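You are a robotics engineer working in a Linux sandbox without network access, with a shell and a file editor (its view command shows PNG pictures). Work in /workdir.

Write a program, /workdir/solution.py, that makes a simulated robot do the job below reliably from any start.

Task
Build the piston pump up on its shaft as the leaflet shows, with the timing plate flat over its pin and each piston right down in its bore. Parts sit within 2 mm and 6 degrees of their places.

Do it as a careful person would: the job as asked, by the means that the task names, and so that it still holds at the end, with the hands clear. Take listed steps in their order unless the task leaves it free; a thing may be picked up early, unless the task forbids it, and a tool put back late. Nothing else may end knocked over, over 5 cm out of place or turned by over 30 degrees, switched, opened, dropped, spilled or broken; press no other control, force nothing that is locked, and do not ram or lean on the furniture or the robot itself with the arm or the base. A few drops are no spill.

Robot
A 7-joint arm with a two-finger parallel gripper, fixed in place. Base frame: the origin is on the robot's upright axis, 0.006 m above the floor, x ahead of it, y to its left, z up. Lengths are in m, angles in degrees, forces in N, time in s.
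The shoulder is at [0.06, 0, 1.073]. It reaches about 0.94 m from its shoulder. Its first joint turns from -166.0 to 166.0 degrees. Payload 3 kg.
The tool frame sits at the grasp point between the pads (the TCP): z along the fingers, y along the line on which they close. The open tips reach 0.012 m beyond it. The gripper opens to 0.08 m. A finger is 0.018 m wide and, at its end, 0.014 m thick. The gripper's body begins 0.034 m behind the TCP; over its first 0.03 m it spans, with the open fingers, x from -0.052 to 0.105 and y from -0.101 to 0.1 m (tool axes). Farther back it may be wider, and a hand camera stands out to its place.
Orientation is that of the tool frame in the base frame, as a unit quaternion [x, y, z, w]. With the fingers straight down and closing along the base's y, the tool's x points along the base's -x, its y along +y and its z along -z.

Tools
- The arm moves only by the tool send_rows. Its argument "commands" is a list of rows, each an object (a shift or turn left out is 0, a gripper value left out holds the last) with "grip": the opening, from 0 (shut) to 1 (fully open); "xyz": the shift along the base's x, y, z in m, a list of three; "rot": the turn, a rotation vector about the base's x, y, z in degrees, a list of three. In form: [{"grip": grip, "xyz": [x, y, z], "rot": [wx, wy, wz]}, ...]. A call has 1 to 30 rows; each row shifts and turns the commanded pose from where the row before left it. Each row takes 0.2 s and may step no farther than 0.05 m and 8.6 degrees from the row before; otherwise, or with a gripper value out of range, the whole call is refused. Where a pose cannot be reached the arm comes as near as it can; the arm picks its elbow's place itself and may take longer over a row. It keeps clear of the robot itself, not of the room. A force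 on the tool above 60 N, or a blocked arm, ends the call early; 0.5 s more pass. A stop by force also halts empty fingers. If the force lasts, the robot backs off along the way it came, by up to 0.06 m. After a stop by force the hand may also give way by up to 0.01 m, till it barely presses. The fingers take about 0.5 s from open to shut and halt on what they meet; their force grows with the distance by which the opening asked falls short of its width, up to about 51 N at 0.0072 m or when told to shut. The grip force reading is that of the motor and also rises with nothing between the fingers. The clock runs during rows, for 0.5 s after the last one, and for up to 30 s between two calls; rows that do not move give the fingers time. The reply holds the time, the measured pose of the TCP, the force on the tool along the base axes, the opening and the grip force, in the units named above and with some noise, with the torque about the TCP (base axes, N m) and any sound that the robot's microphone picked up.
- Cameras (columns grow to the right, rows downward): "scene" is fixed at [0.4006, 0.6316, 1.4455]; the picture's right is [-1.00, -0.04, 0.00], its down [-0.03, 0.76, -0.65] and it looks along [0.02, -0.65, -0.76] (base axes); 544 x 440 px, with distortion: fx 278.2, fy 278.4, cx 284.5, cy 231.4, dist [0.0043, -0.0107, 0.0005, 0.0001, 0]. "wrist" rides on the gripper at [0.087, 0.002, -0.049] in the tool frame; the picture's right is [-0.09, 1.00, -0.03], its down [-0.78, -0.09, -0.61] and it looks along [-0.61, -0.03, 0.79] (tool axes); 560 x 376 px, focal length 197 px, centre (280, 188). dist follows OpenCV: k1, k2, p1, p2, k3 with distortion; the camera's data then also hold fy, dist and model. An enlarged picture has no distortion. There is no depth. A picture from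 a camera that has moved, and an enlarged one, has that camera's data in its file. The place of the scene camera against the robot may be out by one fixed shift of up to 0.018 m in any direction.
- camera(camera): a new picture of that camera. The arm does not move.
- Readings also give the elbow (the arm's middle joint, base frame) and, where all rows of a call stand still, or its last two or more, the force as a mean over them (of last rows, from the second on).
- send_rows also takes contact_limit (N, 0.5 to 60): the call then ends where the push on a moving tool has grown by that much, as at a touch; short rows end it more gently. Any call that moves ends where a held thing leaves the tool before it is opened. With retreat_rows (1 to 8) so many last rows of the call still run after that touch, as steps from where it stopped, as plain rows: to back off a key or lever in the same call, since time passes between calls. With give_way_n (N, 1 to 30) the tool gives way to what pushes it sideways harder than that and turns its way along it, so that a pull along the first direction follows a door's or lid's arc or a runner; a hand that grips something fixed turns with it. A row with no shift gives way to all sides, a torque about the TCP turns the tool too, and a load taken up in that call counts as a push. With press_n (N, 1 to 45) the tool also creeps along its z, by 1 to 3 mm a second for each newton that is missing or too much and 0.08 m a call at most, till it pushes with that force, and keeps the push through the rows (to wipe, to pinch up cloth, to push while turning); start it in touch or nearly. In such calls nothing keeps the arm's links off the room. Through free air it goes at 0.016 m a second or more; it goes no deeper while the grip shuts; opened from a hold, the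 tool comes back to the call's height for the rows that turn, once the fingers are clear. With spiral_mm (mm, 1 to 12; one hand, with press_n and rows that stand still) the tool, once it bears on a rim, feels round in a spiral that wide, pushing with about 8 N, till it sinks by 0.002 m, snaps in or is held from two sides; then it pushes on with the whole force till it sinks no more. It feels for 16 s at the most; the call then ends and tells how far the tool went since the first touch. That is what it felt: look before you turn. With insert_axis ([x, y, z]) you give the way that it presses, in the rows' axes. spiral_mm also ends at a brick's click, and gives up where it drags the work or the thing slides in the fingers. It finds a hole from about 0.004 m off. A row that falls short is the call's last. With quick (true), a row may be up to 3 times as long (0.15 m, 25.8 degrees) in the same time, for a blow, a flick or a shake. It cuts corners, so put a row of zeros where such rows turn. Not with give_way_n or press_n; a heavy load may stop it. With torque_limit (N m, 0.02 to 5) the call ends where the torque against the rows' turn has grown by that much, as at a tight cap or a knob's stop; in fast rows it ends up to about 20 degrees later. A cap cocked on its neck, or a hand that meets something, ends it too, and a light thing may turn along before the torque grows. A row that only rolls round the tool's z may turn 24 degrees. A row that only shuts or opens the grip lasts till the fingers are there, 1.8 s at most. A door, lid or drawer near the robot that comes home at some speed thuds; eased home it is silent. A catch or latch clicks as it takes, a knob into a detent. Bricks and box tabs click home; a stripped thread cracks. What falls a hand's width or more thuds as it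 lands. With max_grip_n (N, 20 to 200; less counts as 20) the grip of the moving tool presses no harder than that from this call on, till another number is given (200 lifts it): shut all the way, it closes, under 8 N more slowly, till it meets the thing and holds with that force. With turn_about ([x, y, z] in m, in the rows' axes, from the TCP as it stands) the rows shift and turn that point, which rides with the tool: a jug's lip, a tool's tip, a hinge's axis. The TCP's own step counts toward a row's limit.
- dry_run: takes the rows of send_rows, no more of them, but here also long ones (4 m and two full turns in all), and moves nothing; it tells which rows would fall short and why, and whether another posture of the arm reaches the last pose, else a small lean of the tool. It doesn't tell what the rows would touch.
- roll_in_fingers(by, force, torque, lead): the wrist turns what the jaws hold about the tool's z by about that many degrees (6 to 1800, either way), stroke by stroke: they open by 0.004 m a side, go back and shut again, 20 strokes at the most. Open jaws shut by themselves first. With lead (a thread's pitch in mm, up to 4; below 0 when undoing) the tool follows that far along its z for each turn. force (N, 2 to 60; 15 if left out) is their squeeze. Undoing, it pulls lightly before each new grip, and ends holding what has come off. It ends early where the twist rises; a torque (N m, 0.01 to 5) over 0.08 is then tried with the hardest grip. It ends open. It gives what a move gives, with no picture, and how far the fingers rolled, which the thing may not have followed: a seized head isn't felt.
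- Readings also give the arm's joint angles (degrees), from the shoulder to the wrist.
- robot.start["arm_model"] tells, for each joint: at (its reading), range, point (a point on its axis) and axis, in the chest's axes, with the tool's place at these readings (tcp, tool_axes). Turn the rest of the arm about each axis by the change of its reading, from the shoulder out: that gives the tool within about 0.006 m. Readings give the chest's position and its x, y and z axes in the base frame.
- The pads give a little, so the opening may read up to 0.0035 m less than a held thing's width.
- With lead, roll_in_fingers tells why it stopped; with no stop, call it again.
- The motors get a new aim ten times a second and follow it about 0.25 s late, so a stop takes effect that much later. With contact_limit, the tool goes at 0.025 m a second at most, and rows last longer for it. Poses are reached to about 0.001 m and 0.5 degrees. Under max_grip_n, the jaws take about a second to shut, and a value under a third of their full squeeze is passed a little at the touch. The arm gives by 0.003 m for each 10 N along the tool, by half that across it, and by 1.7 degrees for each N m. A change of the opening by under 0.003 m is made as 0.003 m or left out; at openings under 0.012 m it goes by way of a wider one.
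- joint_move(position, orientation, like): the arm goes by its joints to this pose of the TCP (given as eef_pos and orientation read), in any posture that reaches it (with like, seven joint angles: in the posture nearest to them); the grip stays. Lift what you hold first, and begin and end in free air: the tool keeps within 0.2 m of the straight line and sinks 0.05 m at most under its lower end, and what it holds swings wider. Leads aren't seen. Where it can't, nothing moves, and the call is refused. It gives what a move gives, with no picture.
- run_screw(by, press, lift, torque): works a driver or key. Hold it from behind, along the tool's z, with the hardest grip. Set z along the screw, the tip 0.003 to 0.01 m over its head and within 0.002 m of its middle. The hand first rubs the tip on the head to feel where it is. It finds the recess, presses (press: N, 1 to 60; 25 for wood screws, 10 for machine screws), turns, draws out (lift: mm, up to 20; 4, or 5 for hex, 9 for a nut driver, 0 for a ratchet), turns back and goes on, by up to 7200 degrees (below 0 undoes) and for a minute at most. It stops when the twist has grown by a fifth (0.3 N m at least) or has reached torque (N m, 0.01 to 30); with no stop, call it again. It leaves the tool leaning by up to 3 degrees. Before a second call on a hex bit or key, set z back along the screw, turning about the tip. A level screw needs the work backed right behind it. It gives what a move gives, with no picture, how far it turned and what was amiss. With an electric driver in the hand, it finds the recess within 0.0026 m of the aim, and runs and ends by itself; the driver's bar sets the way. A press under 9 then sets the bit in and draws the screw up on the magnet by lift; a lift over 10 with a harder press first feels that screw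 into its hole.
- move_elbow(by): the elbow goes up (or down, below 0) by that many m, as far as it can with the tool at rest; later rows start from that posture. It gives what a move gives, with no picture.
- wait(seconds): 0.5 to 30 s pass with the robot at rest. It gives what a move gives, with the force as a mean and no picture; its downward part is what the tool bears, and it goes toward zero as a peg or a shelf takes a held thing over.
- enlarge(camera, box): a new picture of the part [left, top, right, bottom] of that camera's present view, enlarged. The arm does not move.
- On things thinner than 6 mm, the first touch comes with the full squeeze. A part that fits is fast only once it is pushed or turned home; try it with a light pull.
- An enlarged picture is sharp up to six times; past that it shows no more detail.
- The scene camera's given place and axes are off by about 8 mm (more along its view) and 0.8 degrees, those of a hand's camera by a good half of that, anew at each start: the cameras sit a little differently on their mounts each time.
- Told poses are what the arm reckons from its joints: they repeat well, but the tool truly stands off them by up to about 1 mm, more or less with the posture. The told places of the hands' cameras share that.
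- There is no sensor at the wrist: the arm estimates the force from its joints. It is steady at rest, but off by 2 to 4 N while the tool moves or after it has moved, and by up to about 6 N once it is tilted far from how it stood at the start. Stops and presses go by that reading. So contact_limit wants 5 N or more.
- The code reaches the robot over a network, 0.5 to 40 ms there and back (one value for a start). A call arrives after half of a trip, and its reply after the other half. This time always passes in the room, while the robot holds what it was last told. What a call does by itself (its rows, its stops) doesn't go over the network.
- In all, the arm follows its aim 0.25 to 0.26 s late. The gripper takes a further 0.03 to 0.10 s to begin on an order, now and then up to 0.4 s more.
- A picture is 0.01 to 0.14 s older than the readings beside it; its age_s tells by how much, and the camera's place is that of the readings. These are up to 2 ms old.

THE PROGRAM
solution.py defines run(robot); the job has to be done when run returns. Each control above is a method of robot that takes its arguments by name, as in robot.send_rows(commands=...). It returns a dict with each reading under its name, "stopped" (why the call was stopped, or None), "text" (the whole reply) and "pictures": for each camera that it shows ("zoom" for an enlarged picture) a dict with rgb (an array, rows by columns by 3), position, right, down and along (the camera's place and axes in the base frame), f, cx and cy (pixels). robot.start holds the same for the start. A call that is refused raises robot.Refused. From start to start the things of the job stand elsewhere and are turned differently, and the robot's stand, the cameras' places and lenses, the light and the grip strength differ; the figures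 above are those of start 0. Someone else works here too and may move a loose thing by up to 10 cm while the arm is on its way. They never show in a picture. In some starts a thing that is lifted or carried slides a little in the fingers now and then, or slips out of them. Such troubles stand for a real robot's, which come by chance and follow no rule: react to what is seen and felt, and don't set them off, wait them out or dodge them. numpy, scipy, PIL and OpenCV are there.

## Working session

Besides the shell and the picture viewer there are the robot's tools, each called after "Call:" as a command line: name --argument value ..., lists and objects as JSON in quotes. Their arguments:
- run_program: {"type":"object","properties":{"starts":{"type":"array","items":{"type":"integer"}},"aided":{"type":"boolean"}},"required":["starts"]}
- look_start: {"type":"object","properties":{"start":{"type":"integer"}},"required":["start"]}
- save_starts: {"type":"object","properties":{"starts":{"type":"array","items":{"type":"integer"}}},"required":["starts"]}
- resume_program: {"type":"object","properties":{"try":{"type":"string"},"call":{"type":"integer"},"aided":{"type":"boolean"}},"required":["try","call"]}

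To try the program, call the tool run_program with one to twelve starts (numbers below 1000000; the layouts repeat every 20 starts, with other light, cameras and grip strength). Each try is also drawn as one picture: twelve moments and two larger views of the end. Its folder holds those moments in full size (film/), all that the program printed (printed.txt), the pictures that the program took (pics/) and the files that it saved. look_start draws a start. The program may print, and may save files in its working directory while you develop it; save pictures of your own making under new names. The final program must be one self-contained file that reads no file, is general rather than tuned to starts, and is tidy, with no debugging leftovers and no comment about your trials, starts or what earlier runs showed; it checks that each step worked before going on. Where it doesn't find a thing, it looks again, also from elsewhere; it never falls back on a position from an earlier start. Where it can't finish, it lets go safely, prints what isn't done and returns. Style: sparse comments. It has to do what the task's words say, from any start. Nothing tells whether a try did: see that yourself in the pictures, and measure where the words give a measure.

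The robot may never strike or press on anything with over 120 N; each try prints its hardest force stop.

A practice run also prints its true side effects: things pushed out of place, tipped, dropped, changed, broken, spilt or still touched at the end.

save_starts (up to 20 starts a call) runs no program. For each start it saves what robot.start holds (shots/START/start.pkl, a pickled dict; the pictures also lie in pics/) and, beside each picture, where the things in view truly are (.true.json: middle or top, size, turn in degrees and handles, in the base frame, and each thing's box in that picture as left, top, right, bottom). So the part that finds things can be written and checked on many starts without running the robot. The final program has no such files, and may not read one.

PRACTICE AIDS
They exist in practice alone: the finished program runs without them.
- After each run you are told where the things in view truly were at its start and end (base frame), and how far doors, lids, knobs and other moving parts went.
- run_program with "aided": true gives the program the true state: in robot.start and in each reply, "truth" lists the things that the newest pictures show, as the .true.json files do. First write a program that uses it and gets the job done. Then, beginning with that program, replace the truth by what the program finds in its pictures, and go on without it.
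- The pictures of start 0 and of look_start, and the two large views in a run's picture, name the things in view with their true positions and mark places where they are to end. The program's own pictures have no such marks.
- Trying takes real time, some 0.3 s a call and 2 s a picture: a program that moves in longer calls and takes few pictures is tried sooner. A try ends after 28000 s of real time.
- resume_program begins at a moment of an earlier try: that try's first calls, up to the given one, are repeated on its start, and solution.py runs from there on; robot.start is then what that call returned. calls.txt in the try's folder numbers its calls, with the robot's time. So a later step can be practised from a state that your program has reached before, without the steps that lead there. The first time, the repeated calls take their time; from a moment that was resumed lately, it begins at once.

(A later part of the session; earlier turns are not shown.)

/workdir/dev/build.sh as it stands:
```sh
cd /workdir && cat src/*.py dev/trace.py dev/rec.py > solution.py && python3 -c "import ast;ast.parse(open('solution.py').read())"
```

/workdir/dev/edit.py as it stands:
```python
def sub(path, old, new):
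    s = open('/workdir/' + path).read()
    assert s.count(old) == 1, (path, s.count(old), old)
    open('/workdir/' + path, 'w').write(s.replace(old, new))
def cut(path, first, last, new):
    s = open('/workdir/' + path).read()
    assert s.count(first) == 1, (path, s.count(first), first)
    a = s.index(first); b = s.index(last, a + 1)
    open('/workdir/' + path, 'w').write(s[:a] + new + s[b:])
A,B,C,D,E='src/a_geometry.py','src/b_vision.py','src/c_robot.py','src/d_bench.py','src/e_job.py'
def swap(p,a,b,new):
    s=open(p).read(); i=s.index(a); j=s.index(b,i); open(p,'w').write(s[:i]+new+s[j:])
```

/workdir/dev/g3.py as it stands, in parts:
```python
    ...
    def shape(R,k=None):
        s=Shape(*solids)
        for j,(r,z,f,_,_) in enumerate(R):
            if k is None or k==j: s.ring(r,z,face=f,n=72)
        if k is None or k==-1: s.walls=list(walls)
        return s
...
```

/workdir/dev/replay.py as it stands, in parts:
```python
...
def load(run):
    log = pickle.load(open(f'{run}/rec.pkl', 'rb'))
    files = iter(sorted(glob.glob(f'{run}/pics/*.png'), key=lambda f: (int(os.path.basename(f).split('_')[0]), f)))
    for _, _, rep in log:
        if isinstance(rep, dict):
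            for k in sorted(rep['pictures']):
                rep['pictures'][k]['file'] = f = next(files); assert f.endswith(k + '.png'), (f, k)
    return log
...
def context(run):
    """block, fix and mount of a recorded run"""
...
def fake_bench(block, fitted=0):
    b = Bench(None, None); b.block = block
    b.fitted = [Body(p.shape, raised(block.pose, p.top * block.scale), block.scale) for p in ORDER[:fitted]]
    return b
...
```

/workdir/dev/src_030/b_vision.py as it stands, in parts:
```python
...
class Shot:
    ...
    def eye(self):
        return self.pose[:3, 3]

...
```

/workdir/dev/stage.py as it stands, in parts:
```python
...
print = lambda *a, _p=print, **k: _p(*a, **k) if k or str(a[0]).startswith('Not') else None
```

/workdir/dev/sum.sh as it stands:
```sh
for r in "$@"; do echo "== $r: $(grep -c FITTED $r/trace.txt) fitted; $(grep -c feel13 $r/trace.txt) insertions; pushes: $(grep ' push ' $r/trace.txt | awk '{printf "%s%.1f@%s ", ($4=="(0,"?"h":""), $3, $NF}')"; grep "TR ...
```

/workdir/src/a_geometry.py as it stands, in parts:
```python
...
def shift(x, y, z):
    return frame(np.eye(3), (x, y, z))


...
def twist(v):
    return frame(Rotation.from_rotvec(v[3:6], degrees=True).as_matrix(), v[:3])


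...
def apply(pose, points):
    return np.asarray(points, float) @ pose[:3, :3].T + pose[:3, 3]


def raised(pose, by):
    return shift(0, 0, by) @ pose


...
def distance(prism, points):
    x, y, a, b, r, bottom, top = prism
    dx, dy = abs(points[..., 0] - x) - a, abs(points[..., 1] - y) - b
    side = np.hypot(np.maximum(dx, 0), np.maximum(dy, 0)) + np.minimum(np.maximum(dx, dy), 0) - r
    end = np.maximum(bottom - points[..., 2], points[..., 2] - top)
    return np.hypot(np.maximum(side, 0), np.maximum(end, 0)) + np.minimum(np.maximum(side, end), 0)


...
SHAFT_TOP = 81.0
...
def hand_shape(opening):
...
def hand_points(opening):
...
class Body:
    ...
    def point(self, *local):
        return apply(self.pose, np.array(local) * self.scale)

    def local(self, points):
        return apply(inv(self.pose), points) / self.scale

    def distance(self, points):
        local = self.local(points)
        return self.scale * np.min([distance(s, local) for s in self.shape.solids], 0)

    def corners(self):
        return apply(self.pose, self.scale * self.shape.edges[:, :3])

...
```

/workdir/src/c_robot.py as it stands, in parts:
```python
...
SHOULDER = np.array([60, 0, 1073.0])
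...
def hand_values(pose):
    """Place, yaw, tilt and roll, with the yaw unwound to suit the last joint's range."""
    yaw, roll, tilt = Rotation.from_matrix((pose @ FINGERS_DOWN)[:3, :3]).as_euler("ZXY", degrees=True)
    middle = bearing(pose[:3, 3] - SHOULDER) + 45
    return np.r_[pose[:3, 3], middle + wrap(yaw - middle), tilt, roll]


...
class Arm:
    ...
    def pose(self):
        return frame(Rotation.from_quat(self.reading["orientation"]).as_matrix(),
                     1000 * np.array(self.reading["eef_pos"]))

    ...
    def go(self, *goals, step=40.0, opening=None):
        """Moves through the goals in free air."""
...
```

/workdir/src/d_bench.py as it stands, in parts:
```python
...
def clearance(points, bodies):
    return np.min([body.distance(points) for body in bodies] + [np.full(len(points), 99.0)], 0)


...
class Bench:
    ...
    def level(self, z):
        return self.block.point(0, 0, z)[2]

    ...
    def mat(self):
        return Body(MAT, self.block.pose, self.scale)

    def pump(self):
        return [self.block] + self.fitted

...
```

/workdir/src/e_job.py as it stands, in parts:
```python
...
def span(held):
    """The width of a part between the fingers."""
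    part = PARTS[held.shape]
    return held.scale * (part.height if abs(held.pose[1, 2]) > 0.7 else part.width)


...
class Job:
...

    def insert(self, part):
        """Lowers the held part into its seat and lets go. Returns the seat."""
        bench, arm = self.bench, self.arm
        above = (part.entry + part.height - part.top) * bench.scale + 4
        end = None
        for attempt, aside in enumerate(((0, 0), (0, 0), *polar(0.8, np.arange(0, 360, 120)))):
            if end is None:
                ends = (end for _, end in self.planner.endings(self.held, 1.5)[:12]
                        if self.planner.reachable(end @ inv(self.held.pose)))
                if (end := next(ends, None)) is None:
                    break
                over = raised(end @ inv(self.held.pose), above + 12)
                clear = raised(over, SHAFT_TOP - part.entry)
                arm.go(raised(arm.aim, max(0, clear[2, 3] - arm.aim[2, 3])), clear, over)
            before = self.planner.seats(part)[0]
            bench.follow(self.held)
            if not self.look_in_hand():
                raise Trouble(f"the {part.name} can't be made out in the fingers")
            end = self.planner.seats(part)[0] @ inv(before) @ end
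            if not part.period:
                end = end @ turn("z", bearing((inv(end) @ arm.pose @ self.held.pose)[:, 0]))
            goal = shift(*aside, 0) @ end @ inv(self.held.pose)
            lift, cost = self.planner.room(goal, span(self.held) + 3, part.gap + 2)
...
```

```bash
cd /workdir && python3 -c "
import cv2
im=cv2.imread('runs/032_start46/film/08_143s.png'); print(im.shape)
cv2.imwrite('dev/m.png',cv2.resize(im,None,fx=1100/im.shape[1],fy=1100/im.shape[1],interpolation=cv2.INTER_CUBIC))"
python3 - <<'EOF'
import pickle,glob
s=pickle.load(open(sorted(glob.glob('/workdir/shots/*/start.pkl'))[0],'rb'))
print(s['arm_model']); print([k for k in s])
EOF
```

```text
(400, 640, 3)
{'at': [-5.65, -32.15, -0.77, 145.86, -0.35, 66.36, -6.06], 'range': [[-164.0, 164.0], [-99.0, 99.0], [-164.0, 164.0], [6.0, 174.0], [-164.0, 164.0], [-33.0, 179.0], [-209.0, 119.0]], 'point': [[0.06, 0.0, 0.0], [0.06, 0.0, 0.0], [-0.1073, 0.0166, 0.2676], [-0.0379, 0.0086, 0.3114], [0.3446, -0.0331, 0.2325], [0.3446, -0.0331, 0.2325], [0.4319, -0.0424, 0.1254]], 'axis': [[0.0, 0.0, 1.0], [0.0985, 0.9951, 0.0], [-0.5295, 0.0524, 0.8467], [0.1099, 0.9939, 0.0072], [0.9103, -0.0977, -0.4022], [0.1075, 0.9942, 0.0016], [-0.0011, 0.0018, -1.0]], 'slides': [False, False, False, False, False, False, False], 'tcp': [0.4318, -0.0422, 0.0254], 'tool_axes': [[-1.0, 0.002, 0.0011], [0.002, 1.0, 0.0018], [-0.0011, 0.0018, -1.0]]}
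['stopped', 'text', 'time', 'eef_pos', 'orientation', 'wrist_force', 'moment', 'grip_width', 'grasp_force', 'joint angles', 'elbow', 'chest position', 'chest axes', 'pictures', 'arm_model']
```

View /workdir/dev/m.png

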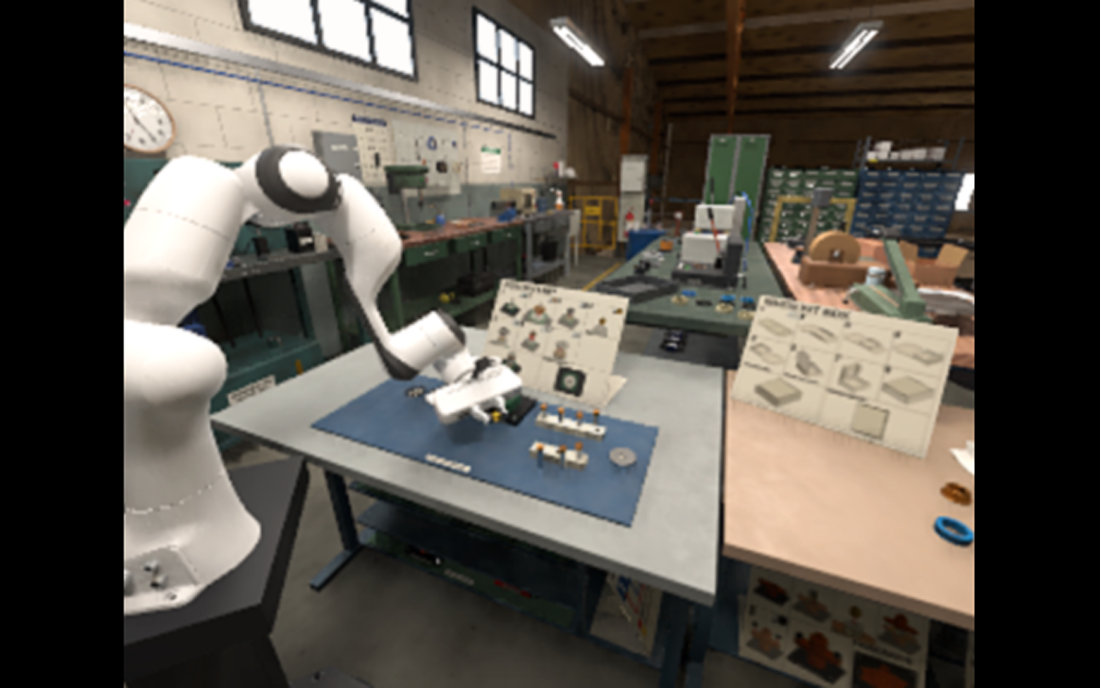

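```bash
cd /workdir && cat > dev/t12.py <<'EOF'
exec(open('/workdir/dev/replay.py').read())
def joints(model, q, chest):
    T=np.eye(4); out=[]
    for p,a,q0,qi in zip(model['point'],model['axis'],model['at'],q):
        p=1000*np.array(p); a=np.array(a)
        out.append((apply(T,p)+chest, T[:3,:3]@a))
        T=T@shift(*p)@twist(np.r_[0,0,0,a*(qi-q0)])@shift(*-p)
    return out
def wrist_centre(pose):
    wrist = apply(pose, [0, 0, -207]) - SHOULDER
    outward = wrist - pose[:3, 2] * (wrist @ pose[:3, 2])
    return SHOULDER + wrist - 88 * outward / norm(outward)
log,block,shot,hand=context('032_start46'); bench=fake_bench(block,2); h=hand(100); r=log[100][2]
print('shaft top in tool', h.local(block.point(0,0,SHAFT_TOP)), 'model clearance', clearance(apply(h.pose,hand_points(20)),bench.pump()+[bench.mat()]).min())
print('barrel rim nearest', h.distance(bench.fitted[1].corners()).min(), 'force',r['wrist_force'],r['moment'])
J=joints(log[0][2]['arm_model'],r['joint angles'],1000*np.array(r['chest position']))
print('j6',block.local(J[5][0]),'approx',block.local(wrist_centre(h.pose)),'clear',clearance(J[5][0][None],bench.pump()),clearance(J[5][0][None],[bench.mat()]))
rows=[]
for run in sorted(glob.glob('/workdir/runs/02[2348]_*')+glob.glob('/workdir/runs/03[01]_*')):
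    try: log,block,shot,hand=context(run)
    except Exception as e: continue
    bench=fake_bench(block,0); best=[999,999,0,999]
    for i,(n,kw,r) in enumerate(log):
        if n=='send_rows' and isinstance(r,dict) and abs(hand_values(hand(i).pose)[4])<60:
            c=joints(log[0][2]['arm_model'],r['joint angles'],1000*np.array(r['chest position']))[5][0]
            top=hand(i).local(block.point(0,0,SHAFT_TOP))
            best=[min(best[0],block.distance(c)),min(best[1],bench.mat().distance(c)),max(best[2],norm(c-wrist_centre(hand(i).pose))),min(best[3],distance(hand_shape(20).solids[-1],top))]
    rows.append((os.path.basename(run),*np.round(best)))
for k in (1,2,4): print(k,[(r[0][:3]+r[0][9:],r[k]) for r in sorted(rows,key=lambda r:r[k])[:8]])
print('approx err',sorted(r[3] for r in rows)[-8:])
EOF
python3 dev/t12.py 2>&1 | sed 's/np.float64//g'
```

```text
shaft top in tool [  -3.08  -93.32 -127.96] model clearance -12.067005278017177
barrel rim nearest -12.761010596698725 force [4.7, 1.5, 2.3] [0.17, 0.21, -0.49]
j6 [-109.46  -98.02  184.11] approx [-141.2  -128.29  141.71] clear [99.] [99.]
1 [('02343', (120.0)), ('02457', (120.0)), ('02459', (121.0)), ('02219', (123.0)), ('02463', (124.0)), ('02866', (131.0)), ('02218', (133.0)), ('02458', (133.0))]
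2 [('02349', (165.0)), ('02869', (165.0)), ('03141', (194.0)), ('02456', (196.0)), ('02350', (198.0)), ('02868', (198.0)), ('02348', (201.0)), ('02340', (205.0))]
4 [('02458', (14.0)), ('02218', (15.0)), ('03045', (15.0)), ('02454', (16.0)), ('03141', (16.0)), ('03153', (16.0)), ('02226', (17.0)), ('02346', (17.0))]
approx err [(82.0), (85.0), (86.0), (89.0), (90.0), (106.0), (124.0), (125.0)]
```

```bash
cd /workdir && cat > /tmp/e.py <<'EOF'
exec(open('/workdir/dev/edit.py').read())
sub(E, '''                over = raised(end @ inv(self.held.pose), above + 12)
                clear = raised(over, SHAFT_TOP - part.entry)
                arm.go(raised(arm.aim, max(0, clear[2, 3] - arm.aim[2, 3])), clear, over)
''', '''                self.carry(raised(end @ inv(self.held.pose), above + 12))
''')
sub(E, '''    def insert(self, part):''', '''    def carry(self, goal):
        """Goes there with both the part and the hand higher than the shaft."""
        lowest = apply(goal, np.vstack([self.held.corners(), hand_points(round(span(self.held)))]))[:, 2].min()
        clear = raised(goal, max(0, self.bench.level(SHAFT_TOP) + 15 - lowest))
        self.arm.go(raised(self.arm.aim, max(0, clear[2, 3] - self.arm.aim[2, 3])), clear, goal)

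    def insert(self, part):''')
EOF
python3 /tmp/e.py; cat src/*.py > /tmp/final.py; python3 - <<'EOF'
import ast,re,collections
s=open('/tmp/final.py').read(); t=ast.parse(s)
names=collections.Counter(re.findall(r'[A-Za-z_]\w*',s))
for n in ast.walk(t):
    if isinstance(n,(ast.FunctionDef,ast.ClassDef)):
        uses=sum(1 for m in ast.walk(t) if (isinstance(m,ast.Name) and m.id==n.name) or (isinstance(m,ast.Attribute) and m.attr==n.name))
        if not uses and not n.name.startswith('__'): print('unused def',n.name)
    if isinstance(n,ast.FunctionDef):
        loads={m.id for m in ast.walk(n) if isinstance(m,ast.Name) and isinstance(m.ctx,ast.Load)}
        stores={m.id for m in ast.walk(n) if isinstance(m,ast.Name) and isinstance(m.ctx,ast.Store)}|{a.arg for a in n.args.args}
        for x in stores-loads-{'_','self'}: print('unused local',n.name,x)
loads={m.id for m in ast.walk(t) if isinstance(m,ast.Name) and isinstance(m.ctx,ast.Load)}
for n in t.body:
    for m in ast.walk(n) if isinstance(n,ast.Assign) else ():
        if isinstance(m,ast.Name) and isinstance(m.ctx,ast.Store) and m.id not in loads: print('unused global',m.id)
    if isinstance(n,(ast.Import,ast.ImportFrom)):
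        for a in n.names:
            if (a.asname or a.name) not in loads: print('unused import',a.name)
L=s.split('\n'); print(len(L),'lines; longest',max(map(len,L)),[i+1 for i,l in enumerate(L) if len(l)>120])
print('triple blanks',[s[:m.start()].count('\n') for m in re.finditer(r'\n{4,}',s)], 'tight defs',[m[1] for m in re.finditer(r'[^\n]\n{1,2}(?:def|class) (\w+)',s)])
print([l.strip() for l in L if '#' in l]); print(re.findall(r'open\(|truth|pickle|start \d|trial',s))
EOF
sh dev/build.sh; cp -r src dev/src_033
```

```text
1654 lines; longest 120 []
triple blanks [] tight defs ['frame', 'Shape', 'hand_shape', 'hand_points', 'clearance']
['# ---------------------------------------------------------------- geometry', '# ---------------------------------------------------------------- shapes', '# Of a face that is turned away or seen edge-on, only the outer rim can show.', '# The shaft is longer than the fingers: for the timing plate it has to pass beside the palm.', '# ---------------------------------------------------------------- vision', '# The end of a barrel on its side mirrors the mat, which makes its edges faint.', '# ---------------------------------------------------------------- arm and camera', "# The commanded pose isn't told: it is the mean of what the arm settles at.", '# ---------------------------------------------------------------- the bench', '# Seen end-on, a small part is a mere ring that tells nothing of how it leans.', '# Its lit side makes the head seem higher than it is.', '# ---------------------------------------------------------------- planning', '# `direct`: the part can be seated without setting it down for another grasp.', '# ---------------------------------------------------------------- the job']
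[]
```

Call:
run_program --starts '[70,71,72,73,74,75,76,77,78,79,80,81]'

```text
start 70: the program ran to its end; ended at 599 s after 475 calls; force stops 0; side effects: none; picture: runs/033_start70/film.png
truly, at the start (base frame, m): timing plate middle [0.641, 0.372, 0.755], turned -17.0 degrees; piston barrel middle [0.598, 0.195, 0.763], turned -113.0 degrees; retainer guide middle [0.431, 0.451, 0.751], turned 52.0 degrees; retainer plate middle [0.59, 0.452, 0.754], turned -46.0 degrees; thrust plate middle [0.852, -0.062, 0.756], turned -57.0 degrees; slipper piston middle [0.794, 0.142, 0.77], turned -57.0 degrees; slipper piston middle [0.818, 0.106, 0.77], turned -57.0 degrees; slipper piston middle [0.842, 0.069, 0.77], turned -57.0 degrees; slipper piston middle [0.899, 0.013, 0.77], turned -132.0 degrees; slipper piston middle [0.675, 0.051, 0.77], turned -48.0 degrees; slipper piston middle [0.75, 0.019, 0.77], turned -63.0 degrees; slipper piston middle [0.807, -0.003, 0.77], turned -176.0 degrees
truly, at the end (base frame, m): timing plate middle [0.747, 0.259, 0.787], turned -57.0 degrees; piston barrel middle [0.747, 0.259, 0.809], turned -109.0 degrees; retainer plate middle [0.747, 0.259, 0.837], turned -58.0 degrees; thrust plate middle [0.746, 0.259, 0.853], turned -114.0 degrees; slipper piston middle [0.753, 0.242, 0.823], turned -25.0 degrees; slipper piston middle [0.764, 0.253, 0.823], turned -134.0 degrees; port block middle [0.747, 0.259, 0.803], turned -57.0 degrees; piston pump board middle [0.676, 0.214, 0.75], turned -57.0 degrees; leaflet middle [0.906, 0.378, 0.869], turned -62.0 degrees

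start 71: the program ran to its end; ended at 596 s after 469 calls; force stops 0; side effects: none; picture: runs/033_start71/film.png
truly, at the start (base frame, m): timing plate middle [0.487, 0.411, 0.759], turned -15.0 degrees; piston barrel middle [0.443, 0.145, 0.767], turned 43.0 degrees; retainer guide middle [0.399, 0.306, 0.755], turned 169.0 degrees; retainer plate middle [0.432, 0.491, 0.758], turned -44.0 degrees; thrust plate middle [0.713, -0.034, 0.76], turned -66.0 degrees; slipper piston middle [0.653, 0.182, 0.775], turned -55.0 degrees; slipper piston middle [0.638, 0.112, 0.775], turned -60.0 degrees; slipper piston middle [0.704, 0.109, 0.775], turned -55.0 degrees; slipper piston middle [0.759, 0.06, 0.775], turned -171.0 degrees; slipper piston middle [0.578, 0.113, 0.775], turned -147.0 degrees; slipper piston middle [0.612, 0.054, 0.775], turned -99.0 degrees; slipper piston middle [0.619, -0.009, 0.775], turned 123.0 degrees
truly, at the end (base frame, m): timing plate middle [0.6, 0.299, 0.792], turned -55.0 degrees; piston barrel middle [0.6, 0.299, 0.814], turned 47.0 degrees; retainer plate middle [0.601, 0.299, 0.843], turned -57.0 degrees; thrust plate middle [0.6, 0.299, 0.86], turned -32.0 degrees; slipper piston middle [0.607, 0.282, 0.829], turned 5.0 degrees; slipper piston middle [0.582, 0.297, 0.829], turned 142.0 degrees; slipper piston middle [0.591, 0.284, 0.829], turned -137.0 degrees; port block middle [0.6, 0.3, 0.808], turned -55.0 degrees; piston pump board middle [0.529, 0.25, 0.754], turned -55.0 degrees; leaflet middle [0.817, 0.404, 0.873], turned -53.0 degrees

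start 72: the program ran to its end; ended at 568 s after 433 calls; force stops 0; side effects: none; picture: runs/033_start72/film.png
truly, at the start (base frame, m): timing plate middle [0.403, 0.488, 0.762], turned -2.0 degrees; piston barrel middle [0.55, 0.126, 0.771], turned 94.0 degrees; retainer guide middle [0.391, 0.272, 0.758], turned 93.0 degrees; retainer plate middle [0.33, 0.553, 0.761], turned -31.0 degrees; thrust plate middle [0.733, 0.114, 0.763], turned -42.0 degrees; slipper piston middle [0.619, 0.301, 0.778], turned -42.0 degrees; slipper piston middle [0.652, 0.271, 0.778], turned -42.0 degrees; slipper piston middle [0.738, 0.246, 0.778], turned -80.0 degrees; slipper piston middle [0.754, 0.185, 0.778], turned 80.0 degrees; slipper piston middle [0.575, 0.196, 0.778], turned -29.0 degrees; slipper piston middle [0.608, 0.166, 0.778], turned 131.0 degrees; slipper piston middle [0.654, 0.087, 0.778], turned -124.0 degrees; piston pump board middle [0.481, 0.339, 0.757], turned -42.0 degrees; port block middle [0.538, 0.404, 0.812], turned -42.0 degrees
truly, at the end (base frame, m): timing plate middle [0.539, 0.404, 0.795], turned -42.0 degrees; piston barrel middle [0.539, 0.404, 0.818], turned 112.0 degrees; retainer plate middle [0.539, 0.404, 0.847], turned -42.0 degrees; thrust plate middle [0.538, 0.404, 0.864], turned -6.0 degrees; slipper piston middle [0.55, 0.389, 0.833], turned -19.0 degrees; slipper piston middle [0.522, 0.397, 0.833], turned 45.0 degrees; slipper piston middle [0.534, 0.386, 0.833], turned 141.0 degrees; port block middle [0.539, 0.404, 0.812], turned -42.0 degrees; piston pump board middle [0.481, 0.339, 0.757], turned -42.0 degrees; leaflet middle [0.649, 0.638, 0.876], turned -58.0 degrees

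start 73: the program ran to its end; ended at 561 s after 386 calls; force stops 0; side effects: none; picture: runs/033_start73/film.png
truly, at the start (base frame, m): timing plate middle [0.543, 0.442, 0.763], turned -13.0 degrees; piston barrel middle [0.41, 0.351, 0.772], turned 139.0 degrees; retainer guide middle [0.551, 0.239, 0.759], turned -90.0 degrees; retainer plate middle [0.485, 0.519, 0.762], turned -42.0 degrees; thrust plate middle [0.791, 0.014, 0.764], turned -53.0 degrees; slipper piston middle [0.717, 0.218, 0.779], turned -53.0 degrees; slipper piston middle [0.743, 0.183, 0.779], turned -53.0 degrees; slipper piston middle [0.739, 0.137, 0.779], turned 44.0 degrees; slipper piston middle [0.746, 0.106, 0.779], turned 112.0 degrees; slipper piston middle [0.581, 0.102, 0.779], turned 151.0 degrees; slipper piston middle [0.648, 0.086, 0.779], turned 55.0 degrees; slipper piston middle [0.7, -0.024, 0.779], turned -15.0 degrees
truly, at the end (base frame, m): timing plate middle [0.659, 0.334, 0.796], turned -54.0 degrees; piston barrel middle [0.659, 0.334, 0.818], turned 101.0 degrees; retainer plate middle [0.659, 0.334, 0.847], turned -54.0 degrees; thrust plate middle [0.659, 0.334, 0.864], turned -29.0 degrees; slipper piston middle [0.65, 0.317, 0.833], turned 13.0 degrees; slipper piston middle [0.667, 0.317, 0.833], turned 119.0 degrees; slipper piston middle [0.641, 0.33, 0.833], turned -49.0 degrees; port block middle [0.659, 0.334, 0.812], turned -53.0 degrees; piston pump board middle [0.59, 0.282, 0.758], turned -53.0 degrees; leaflet middle [0.831, 0.453, 0.877], turned -56.0 degrees
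the barrel is no longer where it was

start 74: the program ran to its end; ended at 605 s after 429 calls; force stops 0; side effects: none; picture: runs/033_start74/film.png
truly, at the start (base frame, m): timing plate middle [0.515, 0.369, 0.758], turned -15.0 degrees; piston barrel middle [0.345, 0.444, 0.767], turned 13.0 degrees; retainer guide middle [0.473, 0.212, 0.755], turned 47.0 degrees; retainer plate middle [0.461, 0.446, 0.757], turned -44.0 degrees; thrust plate middle [0.734, -0.061, 0.759], turned 31.0 degrees; slipper piston middle [0.674, 0.15, 0.774], turned -55.0 degrees; slipper piston middle [0.699, 0.114, 0.774], turned -55.0 degrees; slipper piston middle [0.723, 0.079, 0.774], turned -55.0 degrees; slipper piston middle [0.772, 0.02, 0.774], turned -60.0 degrees; slipper piston middle [0.583, 0.036, 0.774], turned -171.0 degrees; slipper piston middle [0.635, 0.027, 0.774], turned 113.0 degrees; slipper piston middle [0.66, -0.009, 0.774], turned 128.0 degrees; piston pump board middle [0.554, 0.215, 0.754], turned -55.0 degrees; port block middle [0.622, 0.262, 0.806], turned -55.0 degrees
truly, at the end (base frame, m): timing plate middle [0.622, 0.262, 0.79], turned -55.0 degrees; piston barrel middle [0.622, 0.262, 0.812], turned -3.0 degrees; retainer plate middle [0.622, 0.262, 0.84], turned -54.0 degrees; thrust plate middle [0.622, 0.262, 0.855], turned 66.0 degrees; slipper piston middle [0.614, 0.247, 0.826], turned -83.0 degrees; slipper piston middle [0.605, 0.259, 0.826], turned 31.0 degrees; slipper piston middle [0.629, 0.246, 0.826], turned -157.0 degrees; port block middle [0.622, 0.262, 0.806], turned -55.0 degrees; piston pump board middle [0.554, 0.215, 0.754], turned -55.0 degrees; leaflet middle [0.889, 0.354,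 0.873], turned -54.0 degrees
the retainer guide is no longer where it was

start 75: the program ran to its end; ended at 1267 s after 952 calls; force stops 0; side effects: none; picture: runs/033_start75/film.png
truly, at the start (base frame, m): timing plate middle [0.404, 0.407, 0.752], turned 3.0 degrees; piston barrel middle [0.372, 0.287, 0.761], turned 37.0 degrees; retainer guide middle [0.382, 0.191, 0.748], turned 144.0 degrees; retainer plate middle [0.325, 0.466, 0.751], turned -26.0 degrees; thrust plate middle [0.755, 0.054, 0.753], turned 159.0 degrees; slipper piston middle [0.637, 0.238, 0.768], turned -37.0 degrees; slipper piston middle [0.674, 0.21, 0.768], turned -37.0 degrees; slipper piston middle [0.64, 0.162, 0.768], turned -110.0 degrees; slipper piston middle [0.777, 0.122, 0.768], turned 179.0 degrees; slipper piston middle [0.602, 0.128, 0.768], turned 176.0 degrees; slipper piston middle [0.632, 0.079, 0.768], turned -77.0 degrees; slipper piston middle [0.679, 0.127, 0.768], turned 52.0 degrees
truly, at the end (base frame, m): timing plate middle [0.548, 0.334, 0.785], turned -37.0 degrees; piston barrel middle [0.548, 0.334, 0.808], turned 15.0 degrees; retainer plate middle [0.548, 0.334, 0.838], turned -36.0 degrees; thrust plate middle [0.755, 0.054, 0.753], turned 159.0 degrees; slipper piston middle [0.559, 0.35, 0.823], turned -85.0 degrees; slipper piston middle [0.531, 0.326, 0.823], turned -73.0 degrees; slipper piston middle [0.567, 0.335, 0.823], turned 164.0 degrees; slipper piston middle [0.978, 0.036, 0.739], turned -70.0 degrees; slipper piston middle [0.544, 0.316, 0.823], turned -169.0 degrees; slipper piston middle [0.543, 0.353, 0.823], turned -22.0 degrees; slipper piston middle [0.56, 0.32, 0.823], turned 115.0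 degrees; piston pump board middle [0.495, 0.264, 0.747], turned -37.0 degrees; port block middle [0.548, 0.334, 0.802], turned -37.0 degrees
stopped in row 5: the held thing left the tool; the commanded pose is now the measured one
stopped in row 4: the held thing left the tool; the commanded pose is now the measured one
the piston was not found
the piston was not found
the piston was not found
the piston was not found
the piston was not found
the piston was not found
the piston was not found
the piston was not found
the piston was not found
the piston was not found
the piston was not found
Not fitted: piston, thrust plate

start 76: the program ran to its end; ended at 538 s after 362 calls; force stops 0; side effects: none; picture: runs/033_start76/film.png
truly, at the start (base frame, m): timing plate middle [0.59, 0.392, 0.759], turned -9.0 degrees; piston barrel middle [0.506, 0.206, 0.768], turned 111.0 degrees; retainer guide middle [0.433, 0.367, 0.756], turned 175.0 degrees; retainer plate middle [0.527, 0.464, 0.759], turned -38.0 degrees; thrust plate middle [0.863, -0.011, 0.76], turned -49.0 degrees; slipper piston middle [0.776, 0.184, 0.775], turned -49.0 degrees; slipper piston middle [0.805, 0.151, 0.775], turned -49.0 degrees; slipper piston middle [0.834, 0.118, 0.775], turned -49.0 degrees; slipper piston middle [0.844, 0.063, 0.775], turned -55.0 degrees; slipper piston middle [0.684, 0.044, 0.775], turned -154.0 degrees; slipper piston middle [0.708, 0.058, 0.775], turned 13.0 degrees; slipper piston middle [0.761, -0.057, 0.775], turned 60.0 degrees
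truly, at the end (base frame, m): timing plate middle [0.711, 0.293, 0.792], turned -49.0 degrees; piston barrel middle [0.711, 0.294, 0.814], turned 105.0 degrees; retainer plate middle [0.711, 0.294, 0.843], turned -49.0 degrees; thrust plate middle [0.711, 0.293, 0.859], turned -151.0 degrees; slipper piston middle [0.72, 0.277, 0.829], turned -21.0 degrees; slipper piston middle [0.704, 0.277, 0.829], turned -126.0 degrees; port block middle [0.71, 0.294, 0.808], turned -49.0 degrees; piston pump board middle [0.647, 0.238, 0.755], turned -49.0 degrees; leaflet middle [0.847, 0.541, 0.874], turned -67.0 degrees

start 77: the program ran to its end; ended at 671 s after 549 calls; force stops 0; side effects: none; picture: runs/033_start77/film.png
truly, at the start (base frame, m): timing plate middle [0.403, 0.486, 0.751], turned 9.0 degrees; piston barrel middle [0.166, 0.395, 0.76], turned -172.0 degrees; retainer guide middle [0.514, 0.281, 0.747], turned -45.0 degrees; retainer plate middle [0.321, 0.536, 0.75], turned -20.0 degrees; thrust plate middle [0.789, 0.184, 0.752], turned -31.0 degrees; slipper piston middle [0.645, 0.345, 0.767], turned -31.0 degrees; slipper piston middle [0.649, 0.29, 0.767], turned -114.0 degrees; slipper piston middle [0.762, 0.318, 0.767], turned -67.0 degrees; slipper piston middle [0.721, 0.26, 0.767], turned -82.0 degrees; slipper piston middle [0.594, 0.241, 0.767], turned -128.0 degrees; slipper piston middle [0.64, 0.196, 0.767], turned 172.0 degrees; slipper piston middle [0.697, 0.118, 0.767], turned -108.0 degrees
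truly, at the end (base frame, m): timing plate middle [0.551, 0.431, 0.784], turned -32.0 degrees; piston barrel middle [0.551, 0.431, 0.806], turned 174.0 degrees; retainer plate middle [0.552, 0.431, 0.835], turned -31.0 degrees; thrust plate middle [0.551, 0.431, 0.852], turned -12.0 degrees; slipper piston middle [0.565, 0.419, 0.822], turned 29.0 degrees; slipper piston middle [0.534, 0.437, 0.822], turned -47.0 degrees; slipper piston middle [0.536, 0.421, 0.822], turned -114.0 degrees; slipper piston middle [0.545, 0.448, 0.822], turned -83.0 degrees; slipper piston middle [0.55, 0.413, 0.822], turned -78.0 degrees; port block middle [0.551, 0.431, 0.8], turned -31.0 degrees; piston pump board middle [0.506, 0.358, 0.746], turned -31.0 degrees; leaflet middle [0.596, 0.696, 0.866], turned -38.0 degrees
the piston is not in its seat

start 78: the program ran to its end; ended at 537 s after 387 calls; force stops 0; side effects: none; picture: runs/033_start78/film.png
truly, at the start (base frame, m): timing plate middle [0.489, 0.386, 0.761], turned -9.0 degrees; piston barrel middle [0.301, 0.458, 0.77], turned 164.0 degrees; retainer guide middle [0.328, 0.287, 0.758], turned -42.0 degrees; retainer plate middle [0.426, 0.458, 0.76], turned -38.0 degrees; thrust plate middle [0.769, -0.003, 0.762], turned -25.0 degrees; slipper piston middle [0.676, 0.179, 0.777], turned -49.0 degrees; slipper piston middle [0.705, 0.146, 0.777], turned -49.0 degrees; slipper piston middle [0.734, 0.113, 0.777], turned -49.0 degrees; slipper piston middle [0.769, 0.105, 0.777], turned -63.0 degrees; slipper piston middle [0.598, 0.074, 0.777], turned 10.0 degrees; slipper piston middle [0.633, 0.034, 0.777], turned 79.0 degrees; slipper piston middle [0.653, -0.04, 0.777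], turned -34.0 degrees; piston pump board middle [0.547, 0.233, 0.757], turned -49.0 degrees
truly, at the end (base frame, m): timing plate middle [0.61, 0.289, 0.794], turned -49.0 degrees; piston barrel middle [0.611, 0.289, 0.816], turned 106.0 degrees; retainer plate middle [0.611, 0.289, 0.845], turned -49.0 degrees; thrust plate middle [0.61, 0.288, 0.861], turned 3.0 degrees; slipper piston middle [0.62, 0.273, 0.831], turned -18.0 degrees; slipper piston middle [0.593, 0.284, 0.831], turned -97.0 degrees; slipper piston middle [0.604, 0.272, 0.831], turned 4.0 degrees; port block middle [0.61, 0.289, 0.81], turned -49.0 degrees; piston pump board middle [0.547, 0.233, 0.757], turned -49.0 degrees; leaflet middle [0.878, 0.383, 0.876], turned -45.0 degrees

start 79: the program ran to its end; ended at 576 s after 413 calls; force stops 0; side effects: none; picture: runs/033_start79/film.png
truly, at the start (base frame, m): timing plate middle [0.398, 0.512, 0.763], turned -3.0 degrees; piston barrel middle [0.304, 0.454, 0.772], turned 92.0 degrees; retainer guide middle [0.32, 0.321, 0.759], turned 160.0 degrees; retainer plate middle [0.326, 0.579, 0.762], turned -32.0 degrees; thrust plate middle [0.723, 0.129, 0.764], turned -43.0 degrees; slipper piston middle [0.612, 0.32, 0.779], turned -43.0 degrees; slipper piston middle [0.645, 0.289, 0.779], turned -43.0 degrees; slipper piston middle [0.678, 0.258, 0.779], turned -43.0 degrees; slipper piston middle [0.669, 0.226, 0.779], turned 165.0 degrees; slipper piston middle [0.565, 0.215, 0.779], turned 90.0 degrees; slipper piston middle [0.599, 0.184, 0.779], turned 20.0 degrees; slipper piston middle [0.642, 0.076, 0.779], turned 156.0 degrees
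truly, at the end (base frame, m): timing plate middle [0.533, 0.425, 0.796], turned -43.0 degrees; piston barrel middle [0.533, 0.425, 0.819], turned 60.0 degrees; retainer plate middle [0.534, 0.425, 0.849], turned -43.0 degrees; thrust plate middle [0.533, 0.425, 0.865], turned -9.0 degrees; slipper piston middle [0.544, 0.41, 0.834], turned -7.0 degrees; slipper piston middle [0.516, 0.419, 0.834], turned 95.0 degrees; slipper piston middle [0.528, 0.408, 0.834], turned 73.0 degrees; port block middle [0.533, 0.425, 0.813], turned -43.0 degrees; piston pump board middle [0.474, 0.361, 0.758], turned -43.0 degrees; leaflet middle [0.682, 0.59, 0.877], turned -32.0 degrees

start 80: the program ran to its end; ended at 597 s after 426 calls; force stops 0; side effects: none; picture: runs/033_start80/film.png
truly, at the start (base frame, m): timing plate middle [0.578, 0.42, 0.753], turned -10.0 degrees; piston barrel middle [0.396, 0.44, 0.761], turned -86.0 degrees; retainer guide middle [0.352, 0.391, 0.749], turned 32.0 degrees; retainer plate middle [0.516, 0.495, 0.752], turned -39.0 degrees; thrust plate middle [0.843, 0.007, 0.753], turned -50.0 degrees; slipper piston middle [0.717, 0.171, 0.768], turned -141.0 degrees; slipper piston middle [0.788, 0.172, 0.768], turned -50.0 degrees; slipper piston middle [0.792, 0.136, 0.768], turned -75.0 degrees; slipper piston middle [0.837, 0.071, 0.768], turned 6.0 degrees; slipper piston middle [0.682, 0.123, 0.768], turned -31.0 degrees; slipper piston middle [0.73, 0.077, 0.768], turned -59.0 degrees; slipper piston middle [0.787, 0.055, 0.768], turned -122.0 degrees
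truly, at the end (base frame, m): timing plate middle [0.698, 0.319, 0.785], turned -51.0 degrees; piston barrel middle [0.698, 0.318, 0.808], turned -102.0 degrees; retainer plate middle [0.698, 0.318, 0.836], turned -51.0 degrees; thrust plate middle [0.697, 0.318, 0.853], turned -112.0 degrees; slipper piston middle [0.706, 0.302, 0.822], turned -29.0 degrees; port block middle [0.697, 0.319, 0.801], turned -50.0 degrees; piston pump board middle [0.631, 0.264, 0.748], turned -50.0 degrees; leaflet middle [0.894, 0.517, 0.867], turned -67.0 degrees
stopped in row 4: the held thing left the tool; the commanded pose is now the measured one

start 81: the program ran to its end; ended at 592 s after 421 calls; force stops 0; side effects: none; picture: runs/033_start81/film.png
truly, at the start (base frame, m): timing plate middle [0.544, 0.38, 0.764], turned -16.0 degrees; piston barrel middle [0.555, 0.119, 0.773], turned -39.0 degrees; retainer guide middle [0.474, 0.336, 0.761], turned -55.0 degrees; retainer plate middle [0.489, 0.46, 0.763], turned -45.0 degrees; thrust plate middle [0.77, -0.056, 0.765], turned -56.0 degrees; slipper piston middle [0.705, 0.15, 0.78], turned -56.0 degrees; slipper piston middle [0.663, 0.085, 0.78], turned -31.0 degrees; slipper piston middle [0.755, 0.077, 0.78], turned -56.0 degrees; slipper piston middle [0.782, -0.002, 0.78], turned 35.0 degrees; slipper piston middle [0.615, 0.075, 0.78], turned 56.0 degrees; slipper piston middle [0.684, 0.038, 0.78], turned 81.0 degrees; slipper piston middle [0.638, -0.056, 0.78], turned -158.0 degrees; piston pump board middle [0.582, 0.22, 0.76], turned -56.0 degrees; port block middle [0.653, 0.268, 0.813], turned -56.0 degrees
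truly, at the end (base frame, m): timing plate middle [0.653, 0.268, 0.797], turned -55.0 degrees; piston barrel middle [0.653, 0.268, 0.82], turned -55.0 degrees; retainer plate middle [0.653, 0.268, 0.849], turned -56.0 degrees; thrust plate middle [0.653, 0.267, 0.865], turned -22.0 degrees; slipper piston middle [0.635, 0.265, 0.834], turned -112.0 degrees; slipper piston middle [0.66, 0.251, 0.834], turned 4.0 degrees; slipper piston middle [0.644, 0.252, 0.834], turned 68.0 degrees; port block middle [0.653, 0.268, 0.813], turned -56.0 degrees; piston pump board middle [0.582, 0.22, 0.76], turned -56.0 degrees; leaflet middle [0.795, 0.474, 0.879], turned -47.0 degrees
the barrel is no longer where it was
stopped in row 5: the held thing left the tool; the commanded pose is now the measured one
stopped in row 6: the held thing left the tool; the commanded pose is now the measured one
```

```bash
cd /workdir; N=5 sh dev/sum.sh runs/033_* | cut -c1-210; echo; grep -m1 -B4 -A26 "left the tool" runs/033_start75/trace.txt | cut -c1-170 | sed 's/; the commanded pose is now the measured one//'; echo; grep -B9 -A8 "not in its seat" runs/033_start77/trace.txt | cut -c1-140
```

```text
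== runs/033_start70: 12 fitted; 12 insertions; pushes: 0.5@27 0.3@30 0.0@26 0.1@23 -0.0@31 0.1@30 h-0.5@5 0.1@22 
== runs/033_start71: 12 fitted; 12 insertions; pushes: 0.2@22 -0.0@30 h-0.2@14 -0.1@44 h-0.5@13 0.2@37 0.1@24 0.2@20 -0.1@26 
== runs/033_start72: 12 fitted; 12 insertions; pushes: -0.4@21 -0.1@22 -0.3@28 0.2@24 -0.0@25 -0.0@16 -0.2@19 
== runs/033_start73: 12 fitted; 12 insertions; pushes: -0.1@20 -0.2@18 0.0@15 0.2@18 0.0@16 -0.1@16 -0.1@15 
#66 TROUBLE the barrel is no longer where it was [410. 352. 820.  87.   0.   0.]
== runs/033_start74: 12 fitted; 16 insertions; pushes: 0.2@13 0.1@15 0.3@15 -0.2@18 0.1@14 0.1@14 0.0@15 
#87 TROUBLE the retainer guide is no longer where it was [474. 213. 790.  77.   0.   0.]
== runs/033_start75: 10 fitted; 10 insertions; pushes: 0.0@14 -0.2@15 0.0@20 0.2@17 0.1@18 -0.1@16 
#50 TROUBLE stopped in row 5: the held thing left the tool; the commanded pose is now the measured o
#368 TROUBLE stopped in row 4: the held thing left the tool; the commanded pose is now the measured 
#421 TROUBLE the piston was not found [739.  33. 956.  28.  10.   0.]
#473 TROUBLE the piston was not found [739.  34. 956.  28.  10.  -0.]
#525 TROUBLE the piston was not found [739.  34. 956.  28.  10.  -0.]
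== runs/033_start76: 12 fitted; 13 insertions; pushes: -0.3@14 -0.5@12 -0.1@14 -0.3@18 -0.1@10 0.1@11 0.2@12 
== runs/033_start77: 12 fitted; 12 insertions; pushes: h-0.9@12 -0.6@32 -0.6@37 h-1.4@19 -0.1@46 h-0.5@15 0.5@50 h-0.8@20 0.8@46 0.7@13 0.2@32 h-0.7@13 0.2@40 
#411 TROUBLE the piston is not in its seat [550. 431. 899. 130.   0.   0.]
== runs/033_start78: 12 fitted; 12 insertions; pushes: 0.7@16 0.2@18 -0.2@16 0.4@15 -0.1@19 0.1@16 -0.1@14 
== runs/033_start79: 12 fitted; 12 insertions; pushes: 0.1@20 -0.2@21 0.1@23 0.1@16 0.1@21 -0.0@22 -0.0@18 
== runs/033_start80: 12 fitted; 12 insertions; pushes: 0.2@18 0.2@14 0.3@16 0.1@20 -0.0@17 0.1@19 0.1@17 
#395 TROUBLE stopped in row 4: the held thing left the tool; the commanded pose is now the measured 
== runs/033_start81: 12 fitted; 12 insertions; pushes: 0.5@16 0.2@13 0.1@13 0.2@14 0.1@14 -0.1@13 0.2@12 
#66 TROUBLE the barrel is no longer where it was [554. 119. 820.  90.  -0.  -0.]
#207 TROUBLE stopped in row 5: the held thing left the tool; the commanded pose is now the measured 
#255 TROUBLE stopped in row 6: the held thing left the tool; the commanded pose is now the measured 

block [547.28 333.83 782.57] -36.92 0.9883 [-0.13  0.03  2.07 -0.02  0.23  0.21]
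#40 survey reta 0.71 timi 0.72 barr 0.83 guid 0.58 pist 0.77 pist 0.76 pist 0.65 pist 0.56 pist 0.71 pist 0.67 thru 0.73 pist 0.62
#45 APPROACH timi(404,406,754 l0 0.74) [406. 407. 761.  16.  45.   0.] 70 True
#47   feel6 ok [-0.56  0.28 -0.1 ] [2.2, 0.3, 2.2]
#50 TROUBLE stopped in row 5: the held thing left the tool [406. 408. 784.  16.  45.   0.]
#60 APPROACH timi(403,407,754 l0 0.77) [405. 409. 762.  53.  45.   0.] 70 True
#62   feel6 ok [-0.13  0.23  0.44] [0.6, -0.1, 0.5]
#65   feel22 ok [-0.13 -0.07  0.25] [1.4, -0.5, -1.3]
#68   follow [-0.1   0.12 -0.04] sup 1.00
#69   in hand timi [-0.04  0.31  0.19  0.09 -0.3   0.25] sup 0.76 w 55.4
#72   feel13 ok [ 0.02 -0.22 -0.17] [2.5, -0.2, 2.2]
#73   in hand timi [-0.05 -0.02 -0.    0.01  0.23 -0.03] sup 0.75 w 55.4
#76   inspect timi [-0.13  0.05 -0.6   0.61  0.03  0.16] sup 0.84
#76 FITTED 1
#81 APPROACH barr(371,287,780 l0 0.79) [372. 288. 782.  88.  -0.   0.] 69 True
#83   feel6 ok [ 0.1  -0.05 -0.18] [0.3, -0.5, -0.7]
#86   feel22 ok [ 0.3  -0.25  0.07] [0.7, -0.4, -5.6]
#89   follow [0.26 0.15 0.06] sup 1.00
#90   in hand barr [ 0.23 -0.11 -0.06  0.02  0.19  0.12] sup 0.73 w 55.0
#93   feel13 ok [ 0.56 -0.42  0.28] [-0.4, -0.6, -5.4]
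#94   in hand barr [-0.04  0.01  0.04  0.07 -0.02 -0.04] sup 0.70 w 55.0
#97   inspect barr [ 0.34 -0.38 -0.13  0.19 -0.07  0.15] sup 0.81
#97 FITTED 2
#102 APPROACH guid(382,191,754 l0 0.78) [382. 191. 755.  78.   0.   0.] 36 True
#104   feel6 ok [0.27 0.36 0.59] [1.3, -0.8, 0.8]
#107   feel22 ok [-0.23 -0.24 -0.17] [0.3, -0.2, -2.4]
#110   follow [-0.16 -0.34 -0.04] sup 1.00 [ 0.31 -0.12] 0.3 sup 0.78
#111   in hand guid [ 0.02 -0.02  0.14  0.01  0.05  6.34] sup 0.72 w 21.0
#113   feel13 ok [ 0.15  0.36 -0.07] [0.6, -0.7, -0.2]
#114   in hand guid [ 0.14 -0.01 -0.08 -0.05  0.04  7.3 ] sup 0.63 w 21.0
#117   inspect guid [ 0.    0.23 -0.11  0.19 -0.04 -0.56] sup 0.71

#363   in hand pist [-0.1   0.39  0.25  1.07  0.26  3.49] sup 0.64 w 13.9
#365   feel13 TOUCH [ 0.67  0.5  15.29] [-0.2, 0.8, 1.3]
#373   push -0.81 (0, 26) 20
#374   in hand pist [-0.2  -0.1  -0.   -0.75 -0.39 -0.39] sup 0.60 w 13.6
#379   feel6 TOUCH [-0.12 -0.22 24.73] [-0.5, -0.3, 2.8]
#405   push 0.83 (4, 52) 46
#407   inspect pist [ 1.28  0.12  1.99 -0.08  0.06 -0.99] sup 0.84
#409   inspect pist [-0.14  0.22  1.95 -0.15  0.31  0.07] sup 0.81
#411   inspect pist [ 1.23  0.19  1.85 -0.15 -0.19  1.36] sup 0.84
#411 TROUBLE the piston is not in its seat [550. 431. 899. 130.   0.   0.]
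#415   follow [-0.02  0.22  0.  ] sup 1.00 [0.32 0.3 ] 0.5 sup 0.53
#416   inspect pist [ 30.92 -18.06   0.37  -0.02  -0.53   0.03] sup 0.77
#419   feel6 ok [ 0.05 -0.12  0.81] [2.5, -1.4, 2.6]
#423   push 0.71 (4, 52) 13
#425   inspect pist [ 1.1  -0.56  1.6  -0.17  0.05 -0.64] sup 0.84
#427   inspect pist [-0.03 -0.17  1.09 -0.18  0.32  0.21] sup 0.82
#427 FITTED 9
#432 APPROACH pist(721,260,794 l0 0.72) [722. 260. 795.  64.  -0.  -0.] 29 True
```

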